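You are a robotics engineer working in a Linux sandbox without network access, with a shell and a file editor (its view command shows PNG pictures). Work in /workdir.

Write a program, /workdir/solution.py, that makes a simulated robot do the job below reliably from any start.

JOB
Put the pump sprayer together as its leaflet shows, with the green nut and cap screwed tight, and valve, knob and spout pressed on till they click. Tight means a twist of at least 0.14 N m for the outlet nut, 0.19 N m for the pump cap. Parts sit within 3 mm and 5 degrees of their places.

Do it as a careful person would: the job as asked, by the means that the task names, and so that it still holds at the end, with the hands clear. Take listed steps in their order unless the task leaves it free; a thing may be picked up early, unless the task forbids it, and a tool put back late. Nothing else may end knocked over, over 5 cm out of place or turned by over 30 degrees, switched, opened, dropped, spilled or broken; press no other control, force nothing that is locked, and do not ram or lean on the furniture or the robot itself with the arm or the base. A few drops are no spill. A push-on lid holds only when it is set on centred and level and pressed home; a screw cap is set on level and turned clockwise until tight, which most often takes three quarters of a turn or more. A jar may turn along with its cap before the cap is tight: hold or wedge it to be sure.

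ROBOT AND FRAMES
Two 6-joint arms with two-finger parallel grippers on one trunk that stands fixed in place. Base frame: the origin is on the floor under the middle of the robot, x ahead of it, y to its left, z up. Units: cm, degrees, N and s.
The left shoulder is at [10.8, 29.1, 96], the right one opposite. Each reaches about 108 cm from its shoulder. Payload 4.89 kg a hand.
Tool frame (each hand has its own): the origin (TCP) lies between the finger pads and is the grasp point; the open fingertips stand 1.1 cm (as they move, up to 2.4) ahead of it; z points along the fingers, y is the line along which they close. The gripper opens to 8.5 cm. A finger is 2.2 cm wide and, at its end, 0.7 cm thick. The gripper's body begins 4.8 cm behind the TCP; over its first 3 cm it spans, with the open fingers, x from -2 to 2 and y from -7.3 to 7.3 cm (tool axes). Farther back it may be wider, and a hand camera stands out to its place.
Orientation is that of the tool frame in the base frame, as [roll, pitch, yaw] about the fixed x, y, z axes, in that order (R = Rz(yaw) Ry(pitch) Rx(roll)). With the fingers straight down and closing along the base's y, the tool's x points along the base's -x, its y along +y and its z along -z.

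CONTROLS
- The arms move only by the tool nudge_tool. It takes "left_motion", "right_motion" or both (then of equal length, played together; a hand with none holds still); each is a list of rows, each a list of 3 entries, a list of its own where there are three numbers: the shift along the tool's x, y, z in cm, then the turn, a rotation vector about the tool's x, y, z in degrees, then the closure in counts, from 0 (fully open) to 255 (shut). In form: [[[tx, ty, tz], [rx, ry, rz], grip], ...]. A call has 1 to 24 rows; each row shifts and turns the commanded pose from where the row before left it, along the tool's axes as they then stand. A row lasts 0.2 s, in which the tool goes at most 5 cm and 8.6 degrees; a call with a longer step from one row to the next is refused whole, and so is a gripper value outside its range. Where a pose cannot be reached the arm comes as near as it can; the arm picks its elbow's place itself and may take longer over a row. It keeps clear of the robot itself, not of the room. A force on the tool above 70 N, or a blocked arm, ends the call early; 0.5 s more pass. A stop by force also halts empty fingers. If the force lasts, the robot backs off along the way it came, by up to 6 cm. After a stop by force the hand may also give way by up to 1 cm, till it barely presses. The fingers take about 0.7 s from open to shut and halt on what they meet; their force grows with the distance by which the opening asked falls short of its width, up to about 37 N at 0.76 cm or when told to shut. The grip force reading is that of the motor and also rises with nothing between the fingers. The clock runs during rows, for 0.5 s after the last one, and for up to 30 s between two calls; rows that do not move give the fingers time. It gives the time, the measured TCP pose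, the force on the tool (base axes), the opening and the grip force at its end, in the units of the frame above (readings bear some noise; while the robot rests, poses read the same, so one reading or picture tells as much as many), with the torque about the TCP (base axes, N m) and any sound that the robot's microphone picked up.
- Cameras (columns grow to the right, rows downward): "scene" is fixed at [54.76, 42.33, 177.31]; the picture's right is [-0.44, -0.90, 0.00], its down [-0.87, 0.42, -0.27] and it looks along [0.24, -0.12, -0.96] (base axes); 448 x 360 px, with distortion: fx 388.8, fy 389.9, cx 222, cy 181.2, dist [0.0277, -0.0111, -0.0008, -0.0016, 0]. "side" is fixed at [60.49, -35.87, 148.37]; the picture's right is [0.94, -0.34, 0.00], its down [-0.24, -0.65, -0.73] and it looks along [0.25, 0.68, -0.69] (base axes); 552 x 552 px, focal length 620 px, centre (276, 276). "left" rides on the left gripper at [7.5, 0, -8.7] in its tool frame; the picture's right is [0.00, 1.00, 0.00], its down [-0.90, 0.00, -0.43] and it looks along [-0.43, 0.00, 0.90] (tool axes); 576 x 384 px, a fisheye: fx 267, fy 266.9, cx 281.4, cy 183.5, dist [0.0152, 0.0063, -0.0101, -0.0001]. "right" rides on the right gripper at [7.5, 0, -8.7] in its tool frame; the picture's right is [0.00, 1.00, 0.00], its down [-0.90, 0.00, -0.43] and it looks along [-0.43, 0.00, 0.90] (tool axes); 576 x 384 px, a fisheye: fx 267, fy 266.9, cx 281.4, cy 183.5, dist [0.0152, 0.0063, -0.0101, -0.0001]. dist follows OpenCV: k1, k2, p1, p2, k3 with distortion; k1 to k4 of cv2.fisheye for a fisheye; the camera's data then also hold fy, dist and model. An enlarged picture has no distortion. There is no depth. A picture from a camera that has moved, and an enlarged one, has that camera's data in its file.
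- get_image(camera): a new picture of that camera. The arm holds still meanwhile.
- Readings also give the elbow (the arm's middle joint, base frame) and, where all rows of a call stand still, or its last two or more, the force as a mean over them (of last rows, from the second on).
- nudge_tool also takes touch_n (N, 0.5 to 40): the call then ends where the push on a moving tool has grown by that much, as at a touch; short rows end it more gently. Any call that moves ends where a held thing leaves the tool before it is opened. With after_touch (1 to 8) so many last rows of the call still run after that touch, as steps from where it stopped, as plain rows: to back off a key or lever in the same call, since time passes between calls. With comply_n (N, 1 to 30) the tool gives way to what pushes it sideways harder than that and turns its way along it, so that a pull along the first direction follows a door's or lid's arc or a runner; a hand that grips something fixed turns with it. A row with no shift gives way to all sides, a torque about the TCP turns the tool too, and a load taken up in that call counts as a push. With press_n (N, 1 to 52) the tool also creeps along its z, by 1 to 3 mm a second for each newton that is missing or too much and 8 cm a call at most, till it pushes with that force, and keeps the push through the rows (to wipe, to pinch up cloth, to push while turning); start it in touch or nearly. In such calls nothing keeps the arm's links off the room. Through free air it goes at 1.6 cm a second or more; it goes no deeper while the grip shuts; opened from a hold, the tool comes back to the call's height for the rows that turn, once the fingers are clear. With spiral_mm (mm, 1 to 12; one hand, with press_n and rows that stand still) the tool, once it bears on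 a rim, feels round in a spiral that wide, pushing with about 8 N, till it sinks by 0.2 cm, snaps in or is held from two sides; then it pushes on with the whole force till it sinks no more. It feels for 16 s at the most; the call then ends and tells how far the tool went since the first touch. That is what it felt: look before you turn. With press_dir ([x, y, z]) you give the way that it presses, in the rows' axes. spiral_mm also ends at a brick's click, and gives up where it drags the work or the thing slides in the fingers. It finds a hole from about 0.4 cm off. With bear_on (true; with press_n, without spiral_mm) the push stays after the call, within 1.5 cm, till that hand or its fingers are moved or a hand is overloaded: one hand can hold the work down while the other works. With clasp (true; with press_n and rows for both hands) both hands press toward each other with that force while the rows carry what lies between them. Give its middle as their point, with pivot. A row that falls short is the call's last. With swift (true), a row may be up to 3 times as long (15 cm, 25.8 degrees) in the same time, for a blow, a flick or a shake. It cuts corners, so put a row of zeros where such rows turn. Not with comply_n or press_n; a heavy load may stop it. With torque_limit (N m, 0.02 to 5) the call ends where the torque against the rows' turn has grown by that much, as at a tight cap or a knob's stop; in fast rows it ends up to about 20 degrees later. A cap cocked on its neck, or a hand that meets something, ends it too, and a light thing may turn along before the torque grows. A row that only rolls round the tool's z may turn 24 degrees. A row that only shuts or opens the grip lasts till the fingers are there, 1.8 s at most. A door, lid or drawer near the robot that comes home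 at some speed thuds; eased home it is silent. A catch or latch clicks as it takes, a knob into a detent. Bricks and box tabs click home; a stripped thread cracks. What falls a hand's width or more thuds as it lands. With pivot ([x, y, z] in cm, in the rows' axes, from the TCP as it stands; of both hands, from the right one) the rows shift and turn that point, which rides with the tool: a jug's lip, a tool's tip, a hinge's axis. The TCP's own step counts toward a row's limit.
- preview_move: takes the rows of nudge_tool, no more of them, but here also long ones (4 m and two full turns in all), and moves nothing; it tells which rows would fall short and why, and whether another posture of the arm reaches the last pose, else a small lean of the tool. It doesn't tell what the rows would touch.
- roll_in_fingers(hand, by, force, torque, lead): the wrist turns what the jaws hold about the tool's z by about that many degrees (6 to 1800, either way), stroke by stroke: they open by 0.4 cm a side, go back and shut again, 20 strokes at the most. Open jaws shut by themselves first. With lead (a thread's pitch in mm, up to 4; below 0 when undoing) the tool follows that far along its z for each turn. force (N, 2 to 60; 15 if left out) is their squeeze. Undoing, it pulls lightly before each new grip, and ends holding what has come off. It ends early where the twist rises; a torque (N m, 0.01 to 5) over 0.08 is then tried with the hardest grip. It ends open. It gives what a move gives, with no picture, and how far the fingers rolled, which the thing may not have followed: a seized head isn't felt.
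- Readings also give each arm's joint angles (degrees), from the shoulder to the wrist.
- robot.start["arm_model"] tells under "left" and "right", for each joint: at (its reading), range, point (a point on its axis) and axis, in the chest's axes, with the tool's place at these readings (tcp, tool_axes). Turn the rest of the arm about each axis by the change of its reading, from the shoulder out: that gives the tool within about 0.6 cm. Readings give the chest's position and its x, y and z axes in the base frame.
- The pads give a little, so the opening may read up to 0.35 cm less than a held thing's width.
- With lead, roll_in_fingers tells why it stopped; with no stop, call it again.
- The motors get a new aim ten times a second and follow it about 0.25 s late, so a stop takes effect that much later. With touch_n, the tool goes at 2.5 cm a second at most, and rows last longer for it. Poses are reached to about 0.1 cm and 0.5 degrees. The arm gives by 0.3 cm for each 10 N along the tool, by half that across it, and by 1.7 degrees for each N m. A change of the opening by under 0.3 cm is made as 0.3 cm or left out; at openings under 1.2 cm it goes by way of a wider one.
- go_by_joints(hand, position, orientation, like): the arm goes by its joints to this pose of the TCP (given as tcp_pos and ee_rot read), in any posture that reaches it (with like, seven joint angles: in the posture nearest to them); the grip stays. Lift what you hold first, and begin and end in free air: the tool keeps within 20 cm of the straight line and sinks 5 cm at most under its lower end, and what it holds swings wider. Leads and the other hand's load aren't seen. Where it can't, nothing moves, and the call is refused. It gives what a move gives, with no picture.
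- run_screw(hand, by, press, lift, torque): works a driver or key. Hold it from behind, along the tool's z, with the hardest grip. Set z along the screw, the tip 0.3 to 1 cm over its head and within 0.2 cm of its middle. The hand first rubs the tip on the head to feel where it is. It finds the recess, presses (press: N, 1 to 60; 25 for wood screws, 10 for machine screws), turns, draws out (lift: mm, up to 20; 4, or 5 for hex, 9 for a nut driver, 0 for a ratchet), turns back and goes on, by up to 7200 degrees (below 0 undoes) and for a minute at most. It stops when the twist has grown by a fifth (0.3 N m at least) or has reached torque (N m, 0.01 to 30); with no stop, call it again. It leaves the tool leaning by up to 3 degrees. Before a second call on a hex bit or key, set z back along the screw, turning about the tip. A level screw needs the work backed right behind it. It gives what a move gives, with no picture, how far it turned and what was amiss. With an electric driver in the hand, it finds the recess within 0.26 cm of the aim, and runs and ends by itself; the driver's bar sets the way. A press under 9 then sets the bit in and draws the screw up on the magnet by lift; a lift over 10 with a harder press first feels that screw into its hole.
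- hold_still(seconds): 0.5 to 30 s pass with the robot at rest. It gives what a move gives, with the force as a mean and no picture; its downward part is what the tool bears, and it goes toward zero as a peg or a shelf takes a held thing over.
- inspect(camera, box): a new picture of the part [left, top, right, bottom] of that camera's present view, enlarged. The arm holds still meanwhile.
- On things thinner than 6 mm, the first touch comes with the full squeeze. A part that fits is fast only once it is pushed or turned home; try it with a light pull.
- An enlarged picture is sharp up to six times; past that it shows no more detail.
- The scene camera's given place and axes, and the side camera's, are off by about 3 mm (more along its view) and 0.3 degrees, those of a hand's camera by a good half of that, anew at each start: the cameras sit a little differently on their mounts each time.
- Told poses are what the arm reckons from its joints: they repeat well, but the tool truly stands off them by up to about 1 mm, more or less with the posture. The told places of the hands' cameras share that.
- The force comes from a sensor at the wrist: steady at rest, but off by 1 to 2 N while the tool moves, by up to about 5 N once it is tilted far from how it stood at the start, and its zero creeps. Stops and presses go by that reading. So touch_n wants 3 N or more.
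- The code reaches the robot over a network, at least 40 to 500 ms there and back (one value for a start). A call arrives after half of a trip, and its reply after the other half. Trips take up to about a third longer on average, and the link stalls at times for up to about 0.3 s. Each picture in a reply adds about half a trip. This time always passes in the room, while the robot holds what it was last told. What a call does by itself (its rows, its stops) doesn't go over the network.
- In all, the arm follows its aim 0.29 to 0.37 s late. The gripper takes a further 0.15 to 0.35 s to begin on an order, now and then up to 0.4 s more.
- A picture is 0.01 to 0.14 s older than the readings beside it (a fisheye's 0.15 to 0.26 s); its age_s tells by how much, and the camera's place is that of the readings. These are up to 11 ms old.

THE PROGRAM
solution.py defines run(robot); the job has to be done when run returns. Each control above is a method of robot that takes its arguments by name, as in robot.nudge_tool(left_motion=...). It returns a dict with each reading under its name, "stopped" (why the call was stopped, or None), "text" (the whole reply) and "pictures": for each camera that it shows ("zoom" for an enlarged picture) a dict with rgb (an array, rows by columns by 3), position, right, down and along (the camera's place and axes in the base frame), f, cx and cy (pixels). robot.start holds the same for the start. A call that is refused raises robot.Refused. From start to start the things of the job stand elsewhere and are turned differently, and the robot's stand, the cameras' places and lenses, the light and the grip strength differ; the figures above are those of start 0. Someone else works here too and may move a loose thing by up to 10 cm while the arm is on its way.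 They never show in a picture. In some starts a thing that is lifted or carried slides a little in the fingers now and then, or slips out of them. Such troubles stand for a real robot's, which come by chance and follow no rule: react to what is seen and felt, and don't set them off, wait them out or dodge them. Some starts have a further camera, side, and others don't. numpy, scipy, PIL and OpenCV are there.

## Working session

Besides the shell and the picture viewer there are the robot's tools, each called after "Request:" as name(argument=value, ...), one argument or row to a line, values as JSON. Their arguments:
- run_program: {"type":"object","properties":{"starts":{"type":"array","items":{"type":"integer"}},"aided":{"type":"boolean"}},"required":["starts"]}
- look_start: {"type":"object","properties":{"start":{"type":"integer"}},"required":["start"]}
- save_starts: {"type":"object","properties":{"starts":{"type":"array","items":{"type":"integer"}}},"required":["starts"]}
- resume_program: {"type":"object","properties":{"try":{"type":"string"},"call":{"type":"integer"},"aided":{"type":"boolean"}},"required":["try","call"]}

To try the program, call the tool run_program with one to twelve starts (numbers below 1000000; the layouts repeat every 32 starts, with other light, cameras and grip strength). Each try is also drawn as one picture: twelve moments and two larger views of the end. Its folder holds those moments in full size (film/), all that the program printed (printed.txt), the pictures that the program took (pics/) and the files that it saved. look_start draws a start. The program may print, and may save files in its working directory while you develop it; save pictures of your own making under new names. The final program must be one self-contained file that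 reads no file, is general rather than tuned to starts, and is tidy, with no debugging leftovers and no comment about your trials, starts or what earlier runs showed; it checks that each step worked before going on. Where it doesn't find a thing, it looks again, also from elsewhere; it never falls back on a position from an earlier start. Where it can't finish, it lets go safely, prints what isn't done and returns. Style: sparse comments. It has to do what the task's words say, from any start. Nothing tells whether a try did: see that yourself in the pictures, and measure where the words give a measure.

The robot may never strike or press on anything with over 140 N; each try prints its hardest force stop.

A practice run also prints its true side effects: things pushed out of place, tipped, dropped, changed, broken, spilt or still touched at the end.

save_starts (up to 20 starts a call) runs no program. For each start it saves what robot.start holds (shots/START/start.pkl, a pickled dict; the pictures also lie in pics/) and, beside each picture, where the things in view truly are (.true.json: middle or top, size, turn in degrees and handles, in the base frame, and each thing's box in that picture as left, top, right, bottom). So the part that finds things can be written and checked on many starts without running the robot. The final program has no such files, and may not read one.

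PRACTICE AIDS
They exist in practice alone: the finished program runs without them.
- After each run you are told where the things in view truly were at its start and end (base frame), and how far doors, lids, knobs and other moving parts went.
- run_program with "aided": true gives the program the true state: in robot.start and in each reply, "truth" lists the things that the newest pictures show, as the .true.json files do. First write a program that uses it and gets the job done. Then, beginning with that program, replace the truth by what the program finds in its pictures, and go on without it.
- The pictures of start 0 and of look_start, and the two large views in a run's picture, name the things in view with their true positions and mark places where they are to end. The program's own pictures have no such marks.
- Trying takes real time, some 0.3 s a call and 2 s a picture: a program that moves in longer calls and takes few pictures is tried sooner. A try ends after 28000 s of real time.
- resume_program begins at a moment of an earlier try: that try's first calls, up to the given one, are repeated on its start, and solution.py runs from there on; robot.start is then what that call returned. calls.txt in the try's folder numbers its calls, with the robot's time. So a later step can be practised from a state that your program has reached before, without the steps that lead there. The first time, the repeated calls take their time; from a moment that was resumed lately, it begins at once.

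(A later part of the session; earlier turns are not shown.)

```bash
cd /workdir && wc -l src/*.py && cat src/08_job.py
```

```text
   124 src/01_base.py
   208 src/02_shapes.py
   315 src/03_vision.py
   201 src/04_arm.py
   289 src/05_scene.py
    68 src/06_eyes.py
   355 src/07_hand.py
   443 src/08_job.py
   238 src/09_steps.py
  2241 total


# ---------------------------------------------------------------- fetching

STEEP, SIDEWAYS, ANY = range(0, 51, 5), range(45, 136, 15), [*range(0, 60, 5), *range(60, 136, 15)]
MOUNTING_GRIPS = {
    'tube': [Grip(1.7, 11.3, 0.6, STEEP), Grip(1.7, 10.7, 0.1, (35, 40, 45, 50))],
    'nut': [Grip(2.46, 3.2, 0.7, (0,))],
    'valve': [Grip(2.5, 1.2, 0.7, (0,))],
    'ring': [Grip(0.9, 0.6, 0.27, (0,), aside=2.33)],
    'barrel': [Grip(4.08, 9.5, 0.7, STEEP)],
    'plunger': [Grip(1.2, 12.3, 0.8, STEEP), Grip(1.2, 11.3, -0.2, (35, 40, 45, 50))],
    'cap': [Grip(5.18, 2.6, 0.6, (0,))],
    'knob': [Grip(4.18, 2.15, 0.9, (0,))],
    'spout': [Grip(2.08, 2.6, 0.9, (0,), (0, 180)),
              Grip(2.08, 2.6, 0.9, (0,), (15, 165, 195, 345))],
}
TURNING_GRIPS = {
    'tube': [Grip(1.7, 11.3, 0.6, ANY), Grip(1.7, 10.7, 0.1, (35, 45, 60, 75)),
             Grip(1.0, 11.3, -0.42, (90,), roll=90)],
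    'nut': [Grip(2.9, 1.5, 1.0, ANY, give=0.8), Grip(3.96, 1.98, 0.9, (90,), roll=90)],
    'valve': [Grip(2.5, 1.2, 0.9, ANY, give=0.8), Grip(3.2, 1.6, 0.8, (90,), roll=90)],
    'ring': [Grip(0.9, 0.6, 0.4, (0, 10, 20), aside=2.33),
             Grip(0.8, 1.7, 1.1, (30, 45, 55), aside=2.4)],
    'barrel': [Grip(3.04, 6.0, 1.0, (55, *SIDEWAYS)), Grip(4.08, 9.5, 0.7, STEEP),
               Grip(0.9, 9.45, -1.52, (90,), roll=90)],
    'plunger': [Grip(1.2, 7.0, 0.6, SIDEWAYS, give=0.9), Grip(1.2, 12.3, 0.8, ANY),
                Grip(1.0, 0.5, -0.6, (90,), roll=90)],
    'cap': [Grip(5.18, 1.7, 0.9, ANY), Grip(3.1, 1.55, -0.5, (90,), roll=90)],
    'knob': [Grip(4.18, 2.15, 0.9, ANY), Grip(3.0, 1.5, 0.5, (90,), roll=90)],
    'spout': [Grip(2.08, 0.67, -0.54, (45,), (90, 270)), Grip(2.08, 1.05, 0.6, (75, 90), (90, 270)),
              Grip(2.08, 2.2, 0, (125, 135, 145), (90, 270))],
}
# to turn the spout while it stands in its rest
REST_GRIPS = [Grip(2.08, 2.9, 0.3, (0, 25, 45), (0, 180))]
# to slide the tank, at the top of its handle
HANDLE, HANDLE_GRIP = shift(8.4, 0, 0), Grip(2.3, 8.1, 0.9, range(-40, 41, 10), (0, 180))
THINGS = ('tank', 'block', 'rest', 'cap', 'knob', 'ring', 'nut', 'valve', 'barrel', 'spout')
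# in place of goals: a part is only moved into the open
ANYWHERE = ()
Choice = namedtuple('Choice', 'plan places is_exact')
PATIENCE = 4000


class Bench:
    """Finds the things on the table, and fetches the parts."""

    def __init__(self, robot):
        self.robot, self.scene = robot, Scene()
        self.arms = [Arm(robot, side) for side in ('left', 'right')]
        self.overhead = Overhead(robot, self.arms)
        self.hand, self.wanted, self.cleared = None, None, []

    def survey(self):
        scene = self.scene
        for swing in (0, 25, -15):
            for arm in self.arms:
                arm.follow(arm.glide(arm.aim, arm.tuck(swing)))
            picture = self.overhead.picture()
            if not scene.poses:
                if not scene.find_table(self.overhead.view(picture)):
                    continue
                self.overhead.white = scene.white(self.overhead.view(picture))
            view = self.overhead.view(picture)
            for name in THINGS:
                if name not in scene.poses:
                    fit = scene.search(view, name, any_way=name == 'spout' or swing != 0)
                    if fit.score > SURE:
                        scene.discover(name, fit.pose)
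            if all(name in scene.poses for name in THINGS):
                break
        if 'tank' not in scene.poses:
            raise Trouble('the tank is not to be seen')
        arm = min(self.arms, key=lambda arm: norm(arm.base - scene.middle('tank')))
        self.hand = Hand(self.robot, arm, scene)

    def prepare(self):
        self.survey()
        for attempt in range(4):
            try:
                self.hand.calibrate()
                break
            except Trouble:
                if attempt == 3:
                    raise
                self.find('tank')
        self.find_lost(THINGS)

    def find_lost(self, names):
        for name in names:
            if name not in self.scene.poses:
                self.find(name)

    def look_around(self, last):
        """Views from here, over a thing's last place, from above, and of each part of the table."""
        hand = self.hand
        spots = sorted(self.scene.table_points(19, 14), key=lambda spot: norm(spot - last))
        yield hand.camera.view(last + circle(14, 0))
        for spot in (last, None, *spots):
            with suppress(NoWay):
                if spot is None:
                    hand.travel(hand.arm.tuck())
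                    yield self.overhead.view()
                else:
                    hand.travel(hand.viewpoint(spot, [20]))
                    yield hand.camera.view(spot + circle(16, 0))

    def find(self, name):
        """Looks for a thing that isn't where it was, from one place after another."""
        scene, last = self.scene, self.scene.whereabouts(name)
        if name in PARTS and name not in scene.seats:
            scene.lose(name, last)
            holder, seat = HOLDERS.get(name, (None, None))
            if holder in scene.poses and norm(((scene.poses[holder] @ seat)[:3, 3] - last)[:2]) < 5:
                scene.seat(name, holder, seat)
        base, leads, best = scene.base(name), [], NO_FIT
        for view in self.look_around(last):
            if base:
                fit = scene.search(view, base)
                if fit.score > SURE:
                    scene.put(base, fit.pose)
                    if self.sight(name, view):
                        return
            fit = scene.search(view, name, any_way=True)
            best = best_of([best, fit])
            if name in PARTS and fit.score > 0.3:
                lead, fit = apply(fit.pose, SHAPES[name].middle), NO_FIT
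                if all(norm(lead - old) > 2 for old in leads):
                    leads.append(lead)
                    views = self.hand.views_around(name, lead, SHAPES[name].extent + 3)
                    fit = scene.examine(views, name, lead)
            if fit.score > (FAIR if name in PARTS else SURE):
                return scene.discover(name, fit.pose)
        if best.score < SURE:
            raise Lost(f'the {name} is not to be found')
        scene.discover(name, best.pose)

    def sight(self, name, view=None, least=SURE):
        """Measures a thing's pose from where the hand is; tells whether it was there."""
        scene = self.scene
        view = view or self.hand.view_of(name)
        is_seated = name in scene.seats and self.sight(scene.base(name), view)
        scene.screen(view, name)
        pose, best = scene.poses[name], NO_FIT
        stands, middle = abs(pose[2, 2]) > 0.99, scene.middle(name)
        is_round = stands and name not in ('tank', 'block', 'spout')
        loose = (0.05, 0.5, 0.5) if name in PARTS else (0.01, 0.01, 0.01)
        stages = ((0, -5, 5), 0.15 if is_seated else 1.2, 0), (AROUND, 3.5, 0.05)
        for yaws, spread, doubt in stages:
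            guesses = [turn(Z, yaw, pose[:3, 3] if stands else middle) @ pose
                       for yaw in ((0,) if is_round else yaws)]
            fit = locate([view], scene.whole(name), guesses, spread,
                         (spread, spread, *loose, 0.01 if is_round else 7))
            if fit.score and name == 'tank' and not near(fit.pose, pose, 99, 60):
                fit = Fit(fit.pose, fit.score - 0.1)
            if fit.score - doubt > best.score:
                best = fit
            if best.score > CLEAR and near(best.pose, pose, 1.0, 6):
                break
        if best.score <= least:
            return False
        if is_seated:
            base, seat = scene.seats[name]
            scene.seat(name, base, seat @ turn(Z, rotation_between(pose, best.pose)[2]))
        scene.put(name, best.pose)
        return True

    def study(self, name):
        """Takes a close look at a part and at the loose parts right beside it."""
        scene, missing = self.scene, []
        middle = scene.middle(name)
        group = [part for part in scene.loose() if norm(scene.middle(part) - middle) < 7]
        sizes = [norm(scene.middle(part) - middle) + SHAPES[part].extent for part in group]
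        views = self.hand.views_around(name, middle, max(sizes) + 2) if group else []
        for part in sorted(group, key=lambda part: -scene.middle(part)[2]):
            fit = scene.examine(views, part, scene.middle(part))
            if fit.score > FAIR:
                scene.put(part, fit.pose)
            else:
                missing.append(part)
        for part in missing:
            self.find(part)

    def free_spots(self, name):
        scene = self.scene
        spots = scene.table_points(3, 9)
        free = scene.shape(skip=('table', name)).gap(spots + Z) - SHAPES[name].extent
        cost = (np.abs(norm((spots - self.hand.arm.base)[:, :2], axis=1) - 66) / 15
                + norm(spots - scene.middle(name), axis=1) / 40 + 4 * ramp(free, 9, 0) ** 2)
        if self.wanted != name and self.wanted in scene.poses:
            cost += 8 * ramp(scene.gap(self.wanted, spots), 18, 8)
        chosen = []
        for i in np.argsort(cost):
            if free[i] > 2 and all(norm(spots[i] - spot) > 5 for spot in chosen):
                chosen.append(spots[i])
        return [spot * [1, 1, 0] + 0.3 * Z for spot in chosen[:6]]

    def places(self, name, lying, goals=None):
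        """Where a part can stand, or lie, so that it is easy to take it on from there."""
        hand, scene = self.hand, self.scene
        if name == 'spout' and not lying:
            return self.places_in_rest(goals)
        poses, grip = [resting(name, HOME)], MOUNTING_GRIPS[name][0]._replace(slants=(0,))
        if lying:
            poses = [resting(name, pose) for pose in on_side(name, [90], 30)]
            grip = MOUNTING_GRIPS[name][1] if name in HOLES else TURNING_GRIPS[name][0]
            grip = grip._replace(slants=(45,))
        spots = self.free_spots(name)
        poses = np.reshape([shift(spot) @ pose for spot in spots for pose in poses], (-1, 4, 4))
        costs = np.array([hand.plan(name, pose, grasps(name, pose, [grip])).cost for pose in poses])
        able = costs < CRAMPED
        return Goals('table', inv(scene.poses['table']) @ poses[able], costs[able])

    def places_in_rest(self, goals):
        """The spout's turns in its rest; it may swing a little as it is let go."""
        costs, seats = [], shift(0, 0, 1.0) @ spins(AROUND[::2])
        for pose in self.scene.poses['rest'] @ seats:
            plans = (self.hand.plan('spout', pose, grasps('spout', pose, grips), aim)
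                     for grips, aim in ((MOUNTING_GRIPS['spout'], goals), (REST_GRIPS, None)))
            costs.append(min(next(plans).cost, next(plans).cost + 6, CRAMPED))
        costs = np.mean([np.roll(costs, k) for k in (-2, -1, 0, 1, 2)], axis=0)
        return Goals('rest', shift(0, 0, 0.85) @ seats, (costs - costs.min()) / 1.5)

    def choose(self, name, goals):
        """The best way to take a part: on to its goals, or else to places where it is regripped."""
        scene, base = self.scene, self.scene.base(name)
        part, rise = scene.poses[name], self.rise(name)

        def option(choices, places, is_exact=True):
            return Choice(self.hand.plan(name, part, choices, places, rise), places, is_exact)

        def total(choice):
            detour = 3 * (choice.places is not goals) + CLUMSY * (choice.places is ANYWHERE)
            return choice.plan.cost + detour

        options = [option(grasps(name, part, MOUNTING_GRIPS[name] if goals else ()), goals)]
        grips, stops = REST_GRIPS if base == 'rest' else TURNING_GRIPS[name], []
        for lying in [False] * (name not in HOLES) + [True] * (name in LYING):
            if options[-1].plan.cost > CRAMPED:
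                stops.append(self.places(name, lying, goals))
                options.append(option(grasps(name, part, grips), stops[-1]))
        if options[-1].plan.cost > CRAMPED and not base:
            options += [option(clamps(name, part), places, False) for places in (*stops, ANYWHERE)]
        plan, places, is_exact = min(options, key=total)
        plan = plan._replace(cost=plan.cost + CRAMPED * scene.is_covered(name))
        return Choice(plan, places, is_exact)

    def make_room(self, name, goals, cost):
        """Moves a later part or the tank, if that beats taking a part at that cost."""
        scene, best, least = self.scene, None, cost
        skin = apply(scene.poses[name], SHAPES[name].skin(1.0))
        gaps = {part: scene.gap(part, skin).min() for part in PARTS[PARTS.index(name) + 1:]
                if goals and part in scene.poses and part not in self.cleared}
        for part in sorted(gaps, key=gaps.get)[:3]:
            pose = scene.poses.pop(part)
            total = min(self.choose(name, goals).plan.cost, HOPELESS + gaps[part])
            scene.poses[part] = pose
            if total < least and gaps[part] < (16 if total < HOPELESS else 8):
                total += self.choose(part, None).plan.cost
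                if total < least:
                    best, least = part, total
        if least > CRAMPED and self.slide_tank(name, goals, least):
            return True
        if best:
            self.set_down(self.pick_up(best))
            self.cleared.append(best)
        return bool(best)

    def slide_tank(self, name, goals, cost):
        """Slides the tank away from a part, if that beats taking the part at that cost."""
        hand, arm, scene, best = self.hand, self.hand.arm, self.scene, None
        tank, gap = scene.poses['tank'], HANDLE_GRIP.width + LEEWAY
        skin = apply(tank, SHAPES['tank'].skin(1.5))
        others = ('table', 'tank', *scene.riders('tank'))
        tools = np.concatenate([pinches(HANDLE_GRIP, slant, tank @ HANDLE)
                                for slant in HANDLE_GRIP.slants])
        tools = tools[hand.room(tools, gap) > 0]
        away = heading(tank[:3, 3] - scene.middle(name))
        for length, bearing in itertools.product((4.5, 9), range(-80, 81, 20)):
            move = length * level(away + bearing)
            room = scene.clearance(skin + np.linspace(0, move, 8)[:, None], skip=others).min(1)
            if room[1:].min() > min(room[0], 0.5) and scene.inside(skin + move).min() > 1:
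                scene.put('tank', shift(move) @ tank)
                extra = awkward(tools) + arm.strain(tools)
                end = hand.cheapest(shift(move) @ tools, gap, None, extra)
                total = end.cost + length
                if total < cost:
                    total += self.choose(name, goals).plan.cost
                scene.put('tank', tank)
                if total < cost:
                    cost, best = total, (shift(-move) @ end.tool, move)
        if not best:
            return False
        tool, move = best
        arm.set_gap(gap)
        hand.travel(tool @ shift(0, 0, -STAND_OFF))
        self.sight('tank')
        tool = scene.poses['tank'] @ inv(tank) @ tool
        hand.check(arm.slide(tool, 0.5, touch_n=5))
        arm.set_gap(0)
        arm.slide(shift(move) @ arm.aim, 1.0, touch_n=15)
        scene.put('tank', shift((arm.pose - tool)[:3, 3] * [1, 1, 0]) @ scene.poses['tank'])
        hand.let_go(HANDLE_GRIP.width)
        return True

    def rise(self, name):
        """How far a part has to be lifted to come free."""
        stands = angle(self.scene.poses[name][:3, 2], Z) < 20
        return 7.5 if stands and name in HOLES else 2.5

    def pick_up(self, name, goals=None):
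        """Takes a part; gives its goals, or the places where it has to be set down first."""
        hand, scene, is_studied = self.hand, self.scene, False
        is_doubtful = name not in scene.poses or bool(hand.misses)
        self.find_lost(PARTS)
        for _ in range(9):
            if hand.arm.reading['t'] > PATIENCE:
                raise Lost('the job takes too long')
            if is_doubtful and not is_studied:
                self.study(name)
            is_studied = is_doubtful
            plan, places, is_exact = self.choose(name, goals)
            if plan.cost > CLUMSY and not is_studied:
                is_doubtful = True
                continue
            if plan.cost > CLUMSY and self.make_room(name, goals, plan.cost):
                is_studied = is_doubtful = False
                continue
            if plan.tool is None:
                raise Trouble(f'there is no room to take the {name}')
            hand.arm.set_gap(plan.width + LEEWAY)
            hand.travel(plan.tool @ shift(0, 0, -STAND_OFF))
            before = scene.poses[name]
            if name in scene.seats and not self.sight(name):
                self.find(name)
                continue
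            if name not in scene.seats and not is_studied and not self.sight(name, least=CLEAR):
                is_doubtful = True
                continue
            tool = scene.poses[name] @ inv(before) @ plan.tool
            cost = hand.cheapest(tool[None], plan.width + LEEWAY, name, rise=self.rise(name)).cost
            if near(tool, plan.tool, 1.5, 10) and cost < plan.cost + 3:
                hand.take(name, plan._replace(tool=tool), self.rise(name), is_exact)
                return places
        raise Trouble(f'the {name} cannot be made out')

    def hover(self, goals, height):
        """Holds the part over the best of the goals, and gives that goal's place."""
        hand, scene, name, base = self.hand, self.scene, self.hand.held, goals.base
        is_known = base not in FACES
        for _ in range(5):
            tool = hand.best_put(name, goals, hand.hold, hand.width, height).tool
            if tool is None:
                raise Trouble(f'there is no room to put the {name} there')
            goal = inv(scene.poses[base]) @ tool @ hand.hold
            hand.travel(shift(0, 0, height) @ tool)
            view = hand.view_of(name, base) if base in FACES else hand.view_of(name)
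            if not hand.see_hold(view) and base in FACES:
                raise Trouble(f'the {name} cannot be made out in the fingers')
            if not is_known and not self.sight(base, view):
                hand.check(hand.arm.slide(hand.arm.aim @ shift(0, 0, -STAND_OFF)))
                if not self.sight(base):
                    self.find(base)
                    hand.travel(hand.viewpoint(scene.middle(base) + 5 * Z, (14, 20)))
                    is_known = self.sight(base)
                    continue
            goal = scene.poses[base] @ goal
            if near(goal @ inv(hand.hold), tool, 2.5, 5):
                hand.check(hand.arm.slide(shift(0, 0, height) @ goal @ inv(hand.hold)))
                return goal[:3, 3]
        raise Trouble(f'the {name} cannot be lined up')

    def insert(self, goals, mouth):
        """Lowers the held part past a mouth that far over its goal; on a rim, it tries around."""
        hand, scene, base = self.hand, self.scene, goals.base
        bottom = (scene.poses[base] @ goals.poses[0])[2, 3]
        top = scene.highest([base, *scene.riders(base)]) - bottom
        for attempt in range(8):
            goal = self.hover(goals, (mouth if attempt else top) + 1.5)
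            aside = 0.17 * level(137 * attempt) * (attempt > 1)
            hand.centre_over(goal + aside + (mouth + 0.4) * Z)
            if hand.lower(mouth + 0.9) < goal[2] + min(0.6 * mouth, 0.4):
                return
            hand.check(hand.arm.lift(0.3))
            left = hand.foot[2] - goal[2]
            if left < mouth - 1:
                hand.centre_over(goal + left * Z)
                if hand.lower(left + 0.5) < goal[2] + 0.4:
                    return
            hand.check(hand.arm.lift(goal[2] + mouth + 1.5 - hand.foot[2]))
        raise Trouble(f'the {hand.held} does not go in')

    def set_down(self, places):
        hand, scene, name = self.hand, self.scene, self.hand.held
        if places is ANYWHERE:
            self.lay_aside()
        elif places.base == 'rest':
            self.insert(places, 0.55)
            hand.let_go()
            yaw = heading((inv(scene.poses['rest']) @ scene.poses[name])[:3, 0])
            scene.seat(name, 'rest', standing(0, 0, yaw, 1.0))
        else:
            self.hover(places._replace(poses=shift(0, 0, 0.6) @ places.poses), 1.4)
            hand.lower(3.6)
            hand.let_go()
            scene.put(name, settled(name, scene.poses[name]))

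    def fetch(self, name, goals):
        for _ in range(6):
            places = self.pick_up(name, goals)
            if places is goals:
                return
            self.set_down(places)
        raise Trouble(f'the {name} cannot be taken the right way')

    def free_hand(self):
        """Sets down whatever is held, as well as that can be done, and lifts the hand."""
        hand, arm, name = self.hand, self.hand.arm, self.hand.held
        for lying in (False, True, None) if name else ():
            with suppress(Trouble):
                if lying is None:
                    self.lay_aside()
                elif name in LYING if lying else name not in HOLES:
                    self.set_down(self.places(name, lying))
            if not hand.held:
                return
        arm.ease()
        arm.set_gap(max(arm.gap, hand.width) + LEEWAY)
        hand.held = None
        arm.slide(arm.aim @ shift(0, 0, -STAND_OFF), 2.0)

    def lay_aside(self):
        """Lowers the held part, however it is held, till it meets a free spot of the table."""
        hand, name = self.hand, self.hand.held
        size = 2 * SHAPES[name].extent
        opening = min(size, FULL_GAP - LEEWAY)
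        turned = spins(AROUND[::6]) @ pose_of((0, 0, TABLE_Z + size / 2 + 2), hand.arm.aim[:3, :3])
        tools = np.concatenate([shift(spot) @ turned for spot in self.free_spots(name)])
        tool = hand.cheapest(tools, opening + LEEWAY, name).tool
        hand.travel(shift(0, 0, size / 2) @ (tools[0] if tool is None else tool))
        hand.lower(size + 2)
        hand.let_go(opening)
        self.scene.lose(name, hand.arm.pose[:3, 3])
```

```bash
cd /workdir && cat src/09_steps.py src/07_hand.py
```

```text
# ---------------------------------------------------------------- the steps

# Heights over the tank's foot of a part's foot: where it meets what takes it, where the
# hand lets it go, and where it ends.
Place = namedtuple('Place', 'axis mouth loose home')
PLACES = {
    'tube': Place(OUTLET, 12.0, 1.9, 1.2),
    'nut': Place(OUTLET, 13.0, 11.35, 10.72),
    'valve': Place(VALVE_BOSS, 12.0, 10.95, 10.8),
    'ring': Place(HOME, 13.0, 12.85, 10.4),
    'barrel': Place(HOME, 13.0, 4.8, 3.95),
    'plunger': Place(HOME, 13.9, 5.2, 4.8),
    'cap': Place(HOME, 18.5, 12.05, 11.25),
    'knob': Place(HOME, 18.5, 17.2, 17.1),
    'spout': Place(OUTLET @ turn(Z, 180), 14.7, 13.5, 13.4),
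}
# The twists at which a part is snug and tight. To run it down, and to tighten it: the height
# of the fingertips on it, and the push that keeps the tank from turning along.
Thread = namedtuple('Thread', 'pitch snug tight grasps pushes')
THREADS = {'nut': Thread(0.32, 0.11, 0.14, (2.5, 2.5), (22, 28)),
           'cap': Thread(0.35, 0.125, 0.19, (2.5, 1.75), (12, 16))}
# the opening of the fingertips that press on a part's top; they spare the spout's button
PRESS_GAPS = {'valve': 0.0, 'knob': 0.0, 'spout': 1.3}


def on_tank(name, height):
    return PLACES[name].axis @ shift(0, 0, height)


class Job(Bench):
    """Mounts one part after another."""

    def mount(self, name):
        scene, arm, place = self.scene, self.hand.arm, PLACES[name]
        arm.clicked, self.hand.misses, self.wanted, self.cleared = False, [], name, []
        for attempt in range(9):
            try:
                if name not in scene.riders('tank') and not self.fell_in(name):
                    self.bring(name)
                if name in THREADS:
                    self.screw(name)
                elif name in PRESS_GAPS and not arm.clicked:
                    self.push_home(name)
                return self.verify(name, place.home, is_fast=name in THREADS or arm.clicked)
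            except (Trouble, self.robot.Refused) as trouble:
                if attempt == 8:
                    raise
                print(f'{name}: {trouble}; trying again')
                self.free_hand()

    def fell_in(self, name):
        """Whether a part that was lost over the tank has come down in its place."""
        scene, place = self.scene, PLACES[name]
        if name in scene.poses or norm(scene.whereabouts(name) - scene.poses['tank'][:3, 3]) > 9:
            return False
        try:
            self.verify(name, place.loose if name in THREADS else place.home)
        except Trouble:
            return False
        return True

    def bring(self, name):
        """Sets a part in its place, and presses it on if it is one that clicks."""
        hand, arm, place = self.hand, self.hand.arm, PLACES[name]
        goals = Goals('tank', on_tank(name, place.loose)[None], np.zeros(1))
        self.fetch(name, goals)
        arm.clicked = False
        self.insert(goals, place.mouth - place.loose)
        if name == 'spout':
            self.aim_nozzle()
        for force in (14, 21, 27):
            if name in PRESS_GAPS and not arm.clicked:
                arm.press(force)
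        arm.ease()
        hand.let_go()
        self.scene.seat(name, 'tank', on_tank(name, place.loose if name in THREADS else place.home))

    def aim_nozzle(self):
        hand, scene = self.hand, self.scene
        for _ in range(3):
            view = hand.view_of('spout', 'tank')
            is_seen = hand.see_hold(view, (0, -5, 5, -10, 10, -16, 16))
            if not is_seen or not self.sight('tank', view):
                return
            goal = scene.poses['tank'] @ PLACES['spout'].axis
            error = rotation_between(scene.poses['spout'], goal)[2]
            if abs(error) < 1.2:
                return
            hand.check(hand.arm.slide(turn(Z, error, hand.foot) @ hand.arm.aim))

    def stroke(self, name, tips, gap, opening):
        """The start and length of the longest free turn about a part, fingertips at that height."""
        hand = self.hand
        point = (self.scene.poses['tank'] @ on_tank(name, tips + fingertip(gap)))[:3, 3]
        upright = frame(point, -Z, X)
        tools = np.array([hand.arm.rolled(upright, roll) for roll in range(-150, 151, 5)])
        shut, opened = (hand.room(tools, width, (name,)) > 0 for width in (gap, opening))
        effort = hand.effort(tools)
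        strokes = [(j - i - effort[i], i, j)
                   for i, j in itertools.combinations(np.flatnonzero(opened), 2) if shut[i:j].all()]
        if not strokes:
            raise Trouble(f'there is no room for the fingers at the {name}')
        _, i, j = max(strokes)
        return tools[i], 5 * (j - i)

    def come_over(self, name, tips, gap, opening):
        """Brings the hand 2 cm over the start of a stroke; gives that start and the length."""
        hand, scene = self.hand, self.scene
        hand.arm.set_gap(opening)
        for _ in range(5):
            tank = scene.poses['tank']
            tool, span = self.stroke(name, tips, gap, opening)
            hand.travel(shift(0, 0, 2) @ tool)
            if not self.sight('tank'):
                self.find('tank')
            elif near(scene.poses['tank'], tank, 0.8, 8):
                tool = scene.poses['tank'] @ inv(tank) @ tool
                hand.check(hand.arm.slide(shift(0, 0, 2) @ tool))
                return tool, span
        raise Trouble('the tank cannot be made out')

    def screw(self, name):
        """Runs a part down its thread stroke by stroke, and tightens it."""
        hand, arm, thread = self.hand, self.hand.arm, THREADS[name]
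        width, is_snug, more = MOUNTING_GRIPS[name][0].width, False, 0
        for _ in range(20):
            foot = self.scene.seats[name][1][2, 3]
            tool, span = self.come_over(name, foot + thread.grasps[is_snug], width, width + 0.7)
            hand.check(arm.slide(tool, 0.45, touch_n=5))
            zero = arm.read('torque')[2]
            arm.set_gap(0)
            if abs(arm.gap - width + 0.1) > 0.5:
                hand.let_go(width)
                self.verify(name, foot)
                continue
            height = arm.pose[2, 3]
            if is_snug:
                went, torque = self.tighten(thread, min(span, 40), zero, thread.pushes[1] + more)
            else:
                went, torque = self.run_down(thread, span, zero)
            has_slid = arm.pose[2, 3] < height - 0.3
            arm.ease()
            arm.set_gap(width + 0.7)
            hand.check(arm.lift(2))
            foot = max(PLACES[name].home, foot - thread.pitch * went / 360)
            self.scene.seat(name, 'tank', on_tank(name, foot))
            if torque > (1.15 if more else 1.35) * thread.tight:
                return
            if is_snug and torque > thread.snug:
                more = np.clip(more + (-2.5 if has_slid else 4), -4, 16)
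            is_snug = int(torque >= thread.snug)
        raise Trouble(f'the {name} does not get tight')

    def run_down(self, thread, span, zero):
        arm, went = self.hand.arm, 0
        arm.press(thread.pushes[0])
        while went < span - 4:
            limit = max(0.03, thread.snug - arm.read('torque')[2] + zero)
            step, stopped = arm.wind(min(33, span - went), thread.pushes[0], torque_limit=limit)
            went += step
            if stopped or arm.read('torque')[2] - zero > thread.snug - 0.02:
                return went, thread.snug
        return went, 0.0

    def tighten(self, thread, span, zero, push):
        """Turns by small steps till the twist is ample or rises no more; gives turn and twist."""
        arm, torques = self.hand.arm, [0.0, 0.0]
        arm.press(push)
        while 5 * (len(torques) - 1) <= span and torques[-1] < thread.tight + 0.1:
            arm.wind(5, push)
            torques.append(arm.read('torque')[2] - zero)
            if 1.35 * thread.tight < max(torques) < max(torques[:-2]) + 0.015:
                break
        return 5 * (len(torques) - 2), max(torques)

    def push_home(self, name):
        """Presses on a part's top with the fingertips till it clicks."""
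        arm, gap = self.hand.arm, PRESS_GAPS[name]
        top = PLACES[name].loose + SHAPES[name].corners[:, 2].max()
        self.come_over(name, top + 0.3, gap, gap)
        arm.lift(-3.2, 0.45, touch_n=4)
        for force in (25, 35, 45):
            if not arm.clicked:
                arm.press(force)
        arm.ease()
        self.hand.check(arm.lift(STAND_OFF))
        if not arm.clicked:
            self.verify(name, PLACES[name].loose)
            raise Trouble(f'the {name} does not click')

    def verify(self, name, height, is_fast=False):
        """Makes sure that a part is seen in its place; if not, a loose one counts as lost."""
        hand, scene = self.hand, self.scene
        play, least = 0.2 if name == 'ring' else 0.04, 0.3 if is_fast else 0.58
        for roll in (None, 0, -100, 100):
            scene.seats.pop(name, None)
            scene.put(name, scene.poses['tank'] @ on_tank(name, height))
            if roll is not None:
                with suppress(NoWay):
                    hand.travel(hand.viewpoint(scene.whereabouts(name) + 15 * Z, (11, 16), roll))
            view = hand.view_of('tank', name)
            is_seen = self.sight('tank', view)
            scene.seat(name, 'tank', on_tank(name, height))
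            if not is_seen:
                if roll is not None:
                    self.find('tank')
                continue
            scene.screen(view, name)
            seat, slack = scene.poses[name], (play, play, 0.2, 1, 1, 5)
            fit = best_of(refine([view], SHAPES[name], seat @ turn(Z, yaw), slack, reach=0.2 + play)
                          for yaw in ((0, -6, 6) if name == 'spout' else (0,)))
            if fit.score > least and near(fit.pose, seat, 0.26 + play, 5):
                return
        if not is_fast:
            scene.lose(name, scene.middle(name))
        raise Trouble(f'the {name} is not seen in its place')

    def stand_clear(self):
        if self.hand:
            self.free_hand()
            self.hand.travel(self.hand.arm.tuck())


def run(robot):
    job, left = Job(robot), list(PARTS)
    try:
        job.prepare()
        while left:
            job.mount(left[0])
            print(f'The {left.pop(0)} is in place.')
    except Exception as trouble:
        print(f'Not mounted: {", ".join(left)}. The reason: {trouble}.')
    try:
        job.stand_clear()
    except Exception as trouble:
        print(f'The hand may not be clear: {trouble}.')


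# ---------------------------------------------------------------- handling

# The fingers aim at the point of the part's axis at that height and reach past it. The hand
# leans from the axis by one of the slants and is turned about it by one of the yaws. It may
# stand aside to pinch a wall, be rolled to take the part by its ends, and give way to the table.
AROUND = range(0, 360, 5)
Grip = namedtuple('Grip', 'width height reach slants yaws aside roll give',
                  defaults=[AROUND, 0, 0, 0.5])
Plan = namedtuple('Plan', 'cost tool width')
# Poses for a part in the frame of a thing, with the cost of going on from each.
Goals = namedtuple('Goals', 'base poses costs')
NO_PLAN = Plan(np.inf, None, 0)
STAND_OFF, LEEWAY = 6.0, 1.0
# costs for a grip that turns the part as it may, for hardly any room, and for none at all
CLUMSY, CRAMPED, HOPELESS = 9.0, 20.0, 100.0
FACES = {'tank': circle(6.3, 10.4), 'rest': circle(3.3, 0)}


@functools.lru_cache(None)
def spins(yaws):
    return np.array([turn(Z, yaw) for yaw in yaws])


def pinches(grip, slant, part):
    """The poses of the tool for a grip, as far as they point down and stay off the table."""
    tip = fingertip(grip.width)
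    tools = (part @ spins(grip.yaws) @ shift(0, 0, grip.height) @ turn(Y, 180 + slant)
             @ turn(Z, grip.roll) @ shift(0, grip.aside, grip.reach - tip))
    tools = tools[workable(tools)]
    side = grip.width / 2 + 1.2
    ends = apply_each(tools, np.array([(x, y, tip) for x in (-1.1, 1.1) for y in (-side, side)]))
    back = np.maximum(TABLE_Z + 0.15 - ends[..., 2].min(1), 0) / -tools[:, 2, 2]
    tools[:, :3, 3] -= tools[:, :3, 2] * back[:, None]
    return tools[back < grip.give]


def grasps(name, part, grips):
    """Sets of tool poses that hold a part alike, each with the grip's width and a cost."""
    if name != 'spout' and angle(part[:3, 2], Z) % 170 > 20:
        part = frame(part[:3, 3], part[:3, 2], Z)
    for rank, grip in enumerate(grips):
        for slant in sorted({*grip.slants, *np.negative(grip.slants)}, key=abs):
            for yaws in zip(grip.yaws) if name == 'spout' else [grip.yaws]:
                tools = pinches(grip._replace(yaws=yaws), slant, part)
                yield tools, grip.width, rank + end_on(name, slant)


def clamps(name, part):
    """As grasps, but however the part lies: at its middle, toward an end, or at the ring's top."""
    shape = SHAPES[name]
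    skin, yaws = apply(part, shape.skin(0.4)), range(0, 180, 10)
    points = apply(part, shape.middle + np.outer((0, -3, 3) if shape.extent > 5 else 0, Z))
    if name == 'ring':
        points = [max(apply(part, circle(2.48, 0.4)), key=lambda point: point[2])]
        skin, yaws = skin[norm(skin - points[0], axis=1) < 1], [round(heading(part[:3, 2])) + 90]
    for point, yaw in itertools.product(points, yaws):
        across, between = level(yaw + 90), skin[np.abs((skin - point) @ level(yaw)) < 1.5] - point
        low, high = np.percentile(between @ across, (0, 100))
        if high - low + LEEWAY < FULL_GAP:
            grip = Grip(high - low, 0, 0.6, range(-55, 56, 5), (yaw, yaw + 180), give=1.7)
            centre = shift(point + across * (low + high) / 2)
            tools = np.concatenate([pinches(grip, slant, centre) for slant in grip.slants])
            yield tools, grip.width, CLUMSY + grip.width / 4 + norm(point - points[0]) / 3


def workable(tools):
    return (tools[:, 2, 2] < -0.53) & (np.abs(tools[:, 2, 1]) < 0.3)


def awkward(tools):
    lean = angle(tools[:, :3, 2], -Z) / 45
    return (lean + lean ** 2) / 2 + 4 * np.abs(tools[:, 2, 1])


def end_on(name, slant):
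    """A cost for a grip in which the camera looks along the part, which hides its foot."""
    if SHAPES[name].extent > 5:
        return 4 * ramp(abs(slant - 36), 32, 16)
    return ramp(abs((slant - 28 + 90) % 180 - 90), 30, 10)


class Hand:
    """The working arm with its camera: it plans its ways, looks, picks up and sets down."""

    def __init__(self, robot, arm, scene):
        self.arm, self.scene, self.camera = arm, scene, HandCamera(robot, arm)
        self.held, self.hold, self.width = None, HOME, 0.0
        self.misses = []

    @property
    def foot(self):
        return (self.arm.pose @ self.hold)[:3, 3]

    def room(self, tools, gap, skip=()):
        """For each pose of the tool, the clearance of fingers, hand and arm beyond a margin."""
        fingers, palm = (apply_each(tools, points) for points in hand_points(round(gap, 1)))
        free = self.scene.clearance
        room = np.min([free(fingers, skip=(*skip, 'table')).min(1) - 0.1,
                       free(palm, skip=skip).min(1) - 0.5,
                       free(*self.arm.balls(tools), skip=skip).min(1) - 0.8], axis=0)
        return np.where(fingers[..., 2].min(1) > TABLE_Z + 0.06, room, -1.0)

    def cheapest(self, tools, gap, name, extra=0.0, rise=2.0, back=STAND_OFF, bound=np.inf):
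        """The best of these poses to work at, coming along the fingers or from above."""
        best = Plan(bound, None, gap)
        if not len(tools):
            return NO_PLAN
        stages = np.array([tools, tools @ shift(0, 0, -back), shift(0, 0, rise) @ tools])
        costs = self.arm.strain(stages).reshape(3, -1).mean(0) + self.effort(tools) + extra
        for batch in np.split(np.argsort(costs), range(12, len(tools), 40)):
            room = np.full(len(batch), 4.0)
            for stage in stages:
                able = (costs[batch] < best.cost) & (room > -0.3)
                if able.any():
                    room[able] = np.minimum(room[able], self.room(stage[batch[able]], gap, (name,)))
            total = costs[batch] + 2 * ramp(room, 2, 0) ** 2 + CRAMPED * (room < 0) * (1 - room)
            total[room <= -0.3] = np.inf
            if total.min() < best.cost:
                best = Plan(total.min(), tools[batch[total.argmin()]], gap)
        return NO_PLAN if best.tool is None else best

    def effort(self, tools):
        """A small cost for being far from the present pose."""
        rolls = self.arm.posture(tools).roll - self.arm.posture(self.arm.aim).roll
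        return (norm(tools[:, :3, 3] - self.arm.aim[:3, 3], axis=1) / 100 + np.abs(rolls) / 300
                + angle(tools[:, :3, 2], self.arm.aim[:3, 2]) / 200)

    def shortfall(self, path):
        """How much a way lacks clearance, less near its ends, or nears the edge with a part."""
        poses = np.array([self.arm.aim, *through([self.arm.aim, *path], 2.3)])
        if not np.isfinite(self.arm.strain(poses[1:])).all():
            return np.inf
        room = self.room(poses, self.arm.gap, (self.held,))
        tips, risk = poses[:, :3, 3], 0.0
        if self.held:
            load = apply_each(poses @ self.hold, SHAPES[self.held].skin(1.0))
            room = np.minimum(room, self.scene.clearance(load, skip=(self.held,)).min(1))
            inside = self.scene.inside(load.mean(1))
            risk = 0.5 * ramp(min(inside[0], inside[-1], 7) - inside.min(), 1, 15)
        asked = np.minimum(room[0] + 0.15 * norm(tips - tips[0], axis=1),
                           room[-1] + 0.15 * norm(tips - tips[-1], axis=1))
        return max((np.minimum(asked - 0.05, 1.6) - room).max(), 0) + risk

    def low_ways(self, goal):
        """Ways that stay near the height of their start, and rise only close to the goal."""
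        start = self.arm.aim
        poses = self.arm.glide(start, goal)
        left = norm((np.array(poses) - goal)[:, :2, 3], axis=1)
        low, high = start[2, 3], goal[2, 3]
        profiles = itertools.product((0, 3, 7), (9, 13, 18), (0, 2.5))
        for rise, within, over in sorted(profiles, key=sum):
            if low + rise < high - 3 and within < left[0]:
                heights = np.interp(left, (within - 4, within), (high + over, low + rise))
                raised = [shift(0, 0, z - pose[2, 3]) @ pose for pose, z in zip(poses, heights)]
                yield through([start, shift(0, 0, rise) @ start, *raised, goal])

    def ways(self, goal):
        """Ways to a pose, best first: low with a part in the hand, else over all things."""
        arm, start = self.arm, self.arm.aim
        ends = np.array([Z * fingertip(0)])
        if self.held:
            ends = np.vstack([ends, apply(self.hold, SHAPES[self.held].corners)])
            yield from self.low_ways(goal)
        if self.held or distance(start, goal) < 7:
            yield arm.glide(start, goal)
        below = max(-(ends @ pose[2, :3]).min() for pose in (start, goal))
        low = max(start[2, 3], goal[2, 3])
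        safe = max(low, self.scene.highest(skip=(self.held,)) + below + 2)
        over = sorted(itertools.product(safe + np.array([0, 4, 9, 15]), (0, 7, 16, 28)), key=sum)
        under = list(itertools.product(np.arange(low, safe, 4), (0, 7)))
        for top, back in under + over if self.held else over + under[::-1]:
            a, b = (arm.drawn_in(pose, top, back) for pose in (start, goal))
            yield straight(start, a) + arm.glide(a, b) + straight(b, goal)
        yield arm.glide(start, goal)

    def travel(self, goal):
        least, best = np.inf, None
        for path in self.ways(goal):
            lack = self.shortfall(path)
            if lack < least:
                least, best = lack, path
            if not lack:
                break
        if least > 1.0:
            raise NoWay('there is no clear way')
        self.check(self.arm.follow(best))

    def check(self, stopped=None):
        if stopped:
            self.arm.settle()
        name = self.held
        if name and (self.arm.gap < 0.3 or 'left the tool' in str(stopped)):
            self.held = None
            self.scene.lose(name, self.arm.pose[:3, 3])
            raise Trouble(f'the {name} left the fingers')
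        if name:
            self.scene.put(name, self.arm.pose @ self.hold)
        if name and abs(self.arm.gap - self.width) > 0.4:
            self.width = self.arm.gap
            raise Trouble(f'the {name} slid in the fingers')
        if stopped:
            raise Trouble(f'the arm was stopped: {stopped}')

    def viewpoint(self, target, aways, roll=None, sights=(), skip=None):
        """The best pose to see a point that far ahead of the fingers, unlike earlier sights."""
        leans = [turn(level(azimuth), lean) for lean in (0, 12, 25, 40, 55)
                 for azimuth in range(0, 360, 30 if lean else 360)]
        tools = [shift(target) @ lean @ turn(Y, 180) @ shift(0, 0, -away)
                 for lean in leans for away in aways]
        tools = np.array([self.arm.rolled(tool, r) for tool in tools
                          for r in (range(-120, 121, 40) if roll is None else [roll])])
        eyes, things = (tools @ CAMERA)[:, :3, 3], self.scene.shape(skip=('table', self.held, skip))
        hidden = [things.crossed(target + offset, eyes) for offset in (3 * Z, *circle(1.5, 0.5, 3))]
        extra = (angle(tools[:, :3, 2], -Z) / 25 + norm(eyes - target, axis=1) / 20
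                 + np.dot((2, 1, 1, 1), hidden)
                 + sum(5 * ramp(angle(eyes - target, sight), 55, 0) for sight in sights))
        best = self.cheapest(tools, self.arm.gap, self.held, extra, 0, 0)
        if best.cost > CRAMPED:
            raise NoWay('there is no place to look from')
        return best.tool

    def views_around(self, name, point, radius):
        """Views of a part at that point from three sides."""
        views = []
        for _ in range(3):
            sights = [view.eye - point for view in views]
            with suppress(NoWay):
                self.travel(self.viewpoint(point, (11, 18), None, sights, name))
            views.append(self.camera.view(point + np.vstack([circle(radius, 0), radius * Z / 2])))
        return views

    def view_of(self, *names):
        points = np.vstack([apply(self.scene.poses[name], FACES.get(name, SHAPES[name].corners))
                            for name in names])
        return self.camera.view(np.vstack([points + side for side in (X, -X, Y, -Y)]))

    def calibrate(self):
        """Looks at the tank from several sides, to learn how the camera sits on the hand."""
        scene, sightings = self.scene, []
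        self.arm.set_gap(FULL_GAP)
        for roll, away in ((0, 16), (-95, 9), (0, 8), (95, 9)):
            with suppress(NoWay):
                self.travel(self.viewpoint(apply(scene.poses['tank'], (0, 0, 11)), [away], roll))
            if not sightings:
                view = self.camera.view(scene.poses['tank'][:3, 3] + circle(30, 0))
                view.things = scene.shape(skip=('table',))
                self.camera.white = self.camera.white * scene.white(view)
            view = self.camera.view(apply(scene.poses['tank'], circle(7.3, 10.4)))
            scene.screen(view, 'tank')
            guesses = [scene.poses['tank'] @ turn(Z, yaw) for yaw in (-6, -3, 0, 3, 6)]
            fit = locate([view], SHAPES['tank'], guesses, 2.0, (1, 1, 0.5, 0.6, 0.6, 5))
            if fit.score < 0.5:
                raise Trouble('the tank is not where it was')
            sightings.append((view, fit.pose))
        tank, miss = self.camera.calibrate(sightings, scene.poses['tank'])
        if miss > 2.5:
            raise Trouble('the views of the tank disagree')
        scene.correct('tank', tank)

    def best_put(self, name, goals, hold, width, rise=2.0, bound=np.inf):
        """The best pose of the tool that brings a part, so held, to one of the goals."""
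        yaws = spins((0,) if name == 'spout' else AROUND[::1 + (len(goals.poses) > 1)])
        poses = self.scene.poses[goals.base] @ goals.poses[:, None] @ yaws
        tools = (poses @ inv(hold)).reshape(-1, 4, 4)
        able = workable(tools)
        extra = np.repeat(goals.costs, len(yaws))[able] + awkward(tools[able])
        return self.cheapest(tools[able], width + LEEWAY, name, extra, rise, bound=bound)

    def shunned(self, tools):
        """A cost for poses like those from which a part was missed before."""
        return sum(3 * (np.abs(tools - miss)[:, :3].max(1) < (0.35, 0.35, 0.35, 1.0)).all(1)
                   for miss in self.misses)

    def plan(self, name, part, choices, goals=None, rise=2.0):
        """The best of the choices to take a part, so that it can go on to one of the goals."""
        best = NO_PLAN
        for tools, width, cost in choices:
            extra = cost + awkward(tools) + self.shunned(tools)
            cost, tool, _ = self.cheapest(tools, width + LEEWAY, name, extra, rise, bound=best.cost)
            if goals and tool is not None:
                hold = inv(tool) @ part
                cost += self.best_put(name, goals, hold, width, bound=best.cost - cost).cost
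            if cost < best.cost:
                best = Plan(cost, tool, width)
        return best

    def take(self, name, plan, rise, is_exact):
        arm = self.arm
        self.misses.append(plan.tool)
        arm.set_gap(plan.width + LEEWAY)
        self.check(arm.slide(plan.tool @ shift(0, 0, -3.5)))
        if arm.slide(plan.tool, 0.5, touch_n=5):
            arm.settle()
            if distance(arm.pose, plan.tool) > (0.25 if is_exact else 0.9):
                raise Trouble(f'the fingers met something on their way to the {name}')
            arm.slide(arm.pose @ shift(0, 0, -0.1))
        arm.set_gap(0)
        if arm.gap < 0.35 or is_exact and not -0.45 < arm.gap - plan.width < 0.16:
            self.let_go(max(plan.width, arm.gap))
            raise Trouble(f'the {name} was missed')
        self.misses.pop()
        self.held, self.width = name, arm.gap
        self.scene.seats.pop(name, None)
        self.hold = inv(arm.pose) @ self.scene.poses[name]
        self.hold[1, 3] = (inv(plan.tool) @ self.scene.poses[name])[1, 3]
        self.check(arm.lift(rise))

    def let_go(self, width=None, back=STAND_OFF):
        arm = self.arm
        if self.held:
            self.scene.put(self.held, arm.pose @ self.hold)
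        self.held = None
        arm.set_gap((width or self.width) + LEEWAY)
        self.check(arm.slide(arm.aim @ shift(0, 0, -back), 2.0))

    def see_hold(self, view, yaws=(0,)):
        """Measures how the part sits in the fingers, if it can; small slips are likelier."""
        self.check()
        tool, shape, best = self.arm.pose, SHAPES[self.held], NO_FIT
        view.things = Shape()
        pads = (0, 0, fingertip(self.width) - 0.7)
        wobble = 3 if self.held in ('ring', 'spout') else 0.7
        slack = (0.3, 0.1, 0.15, wobble, 8, wobble)
        stages = ((0, -1.5, 1.5, -3, 3), 0.22, 0), (range(-30, 31, 3), 1.8, 0.15)
        for slips, spread, doubt in stages:
            guesses = [tool @ turn(Y, slip, pads) @ self.hold @ turn(Z, yaw)
                       for slip in slips for yaw in yaws]
            fit = locate([view], shape, guesses, spread, slack, tool[:3, :3], keep_height=False)
            if fit.score - doubt > best.score:
                best = fit
            if best.score > 0.7:
                break
        is_seen = best.score > (0.45 if self.held == 'spout' else 0.35)
        if is_seen:
            self.hold = inv(tool) @ best.pose
        self.scene.put(self.held, tool @ self.hold)
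        return is_seen

    def centre_over(self, point):
        """Shifts the hand till the foot of the held part is at that point."""
        arm = self.arm
        for _ in range(3):
            miss = point - self.foot
            if norm(miss[:2]) < 0.07 and abs(miss[2]) < 0.2:
                break
            self.check(arm.slide(shift(miss) @ arm.aim, 1.5))
            arm.settle()

    def lower(self, depth):
        """Goes straight down by that much, or till it touches; gives the foot's height."""
        self.arm.lift(-depth, 0.45, touch_n=4)
        self.check()
        return self.foot[2]
```

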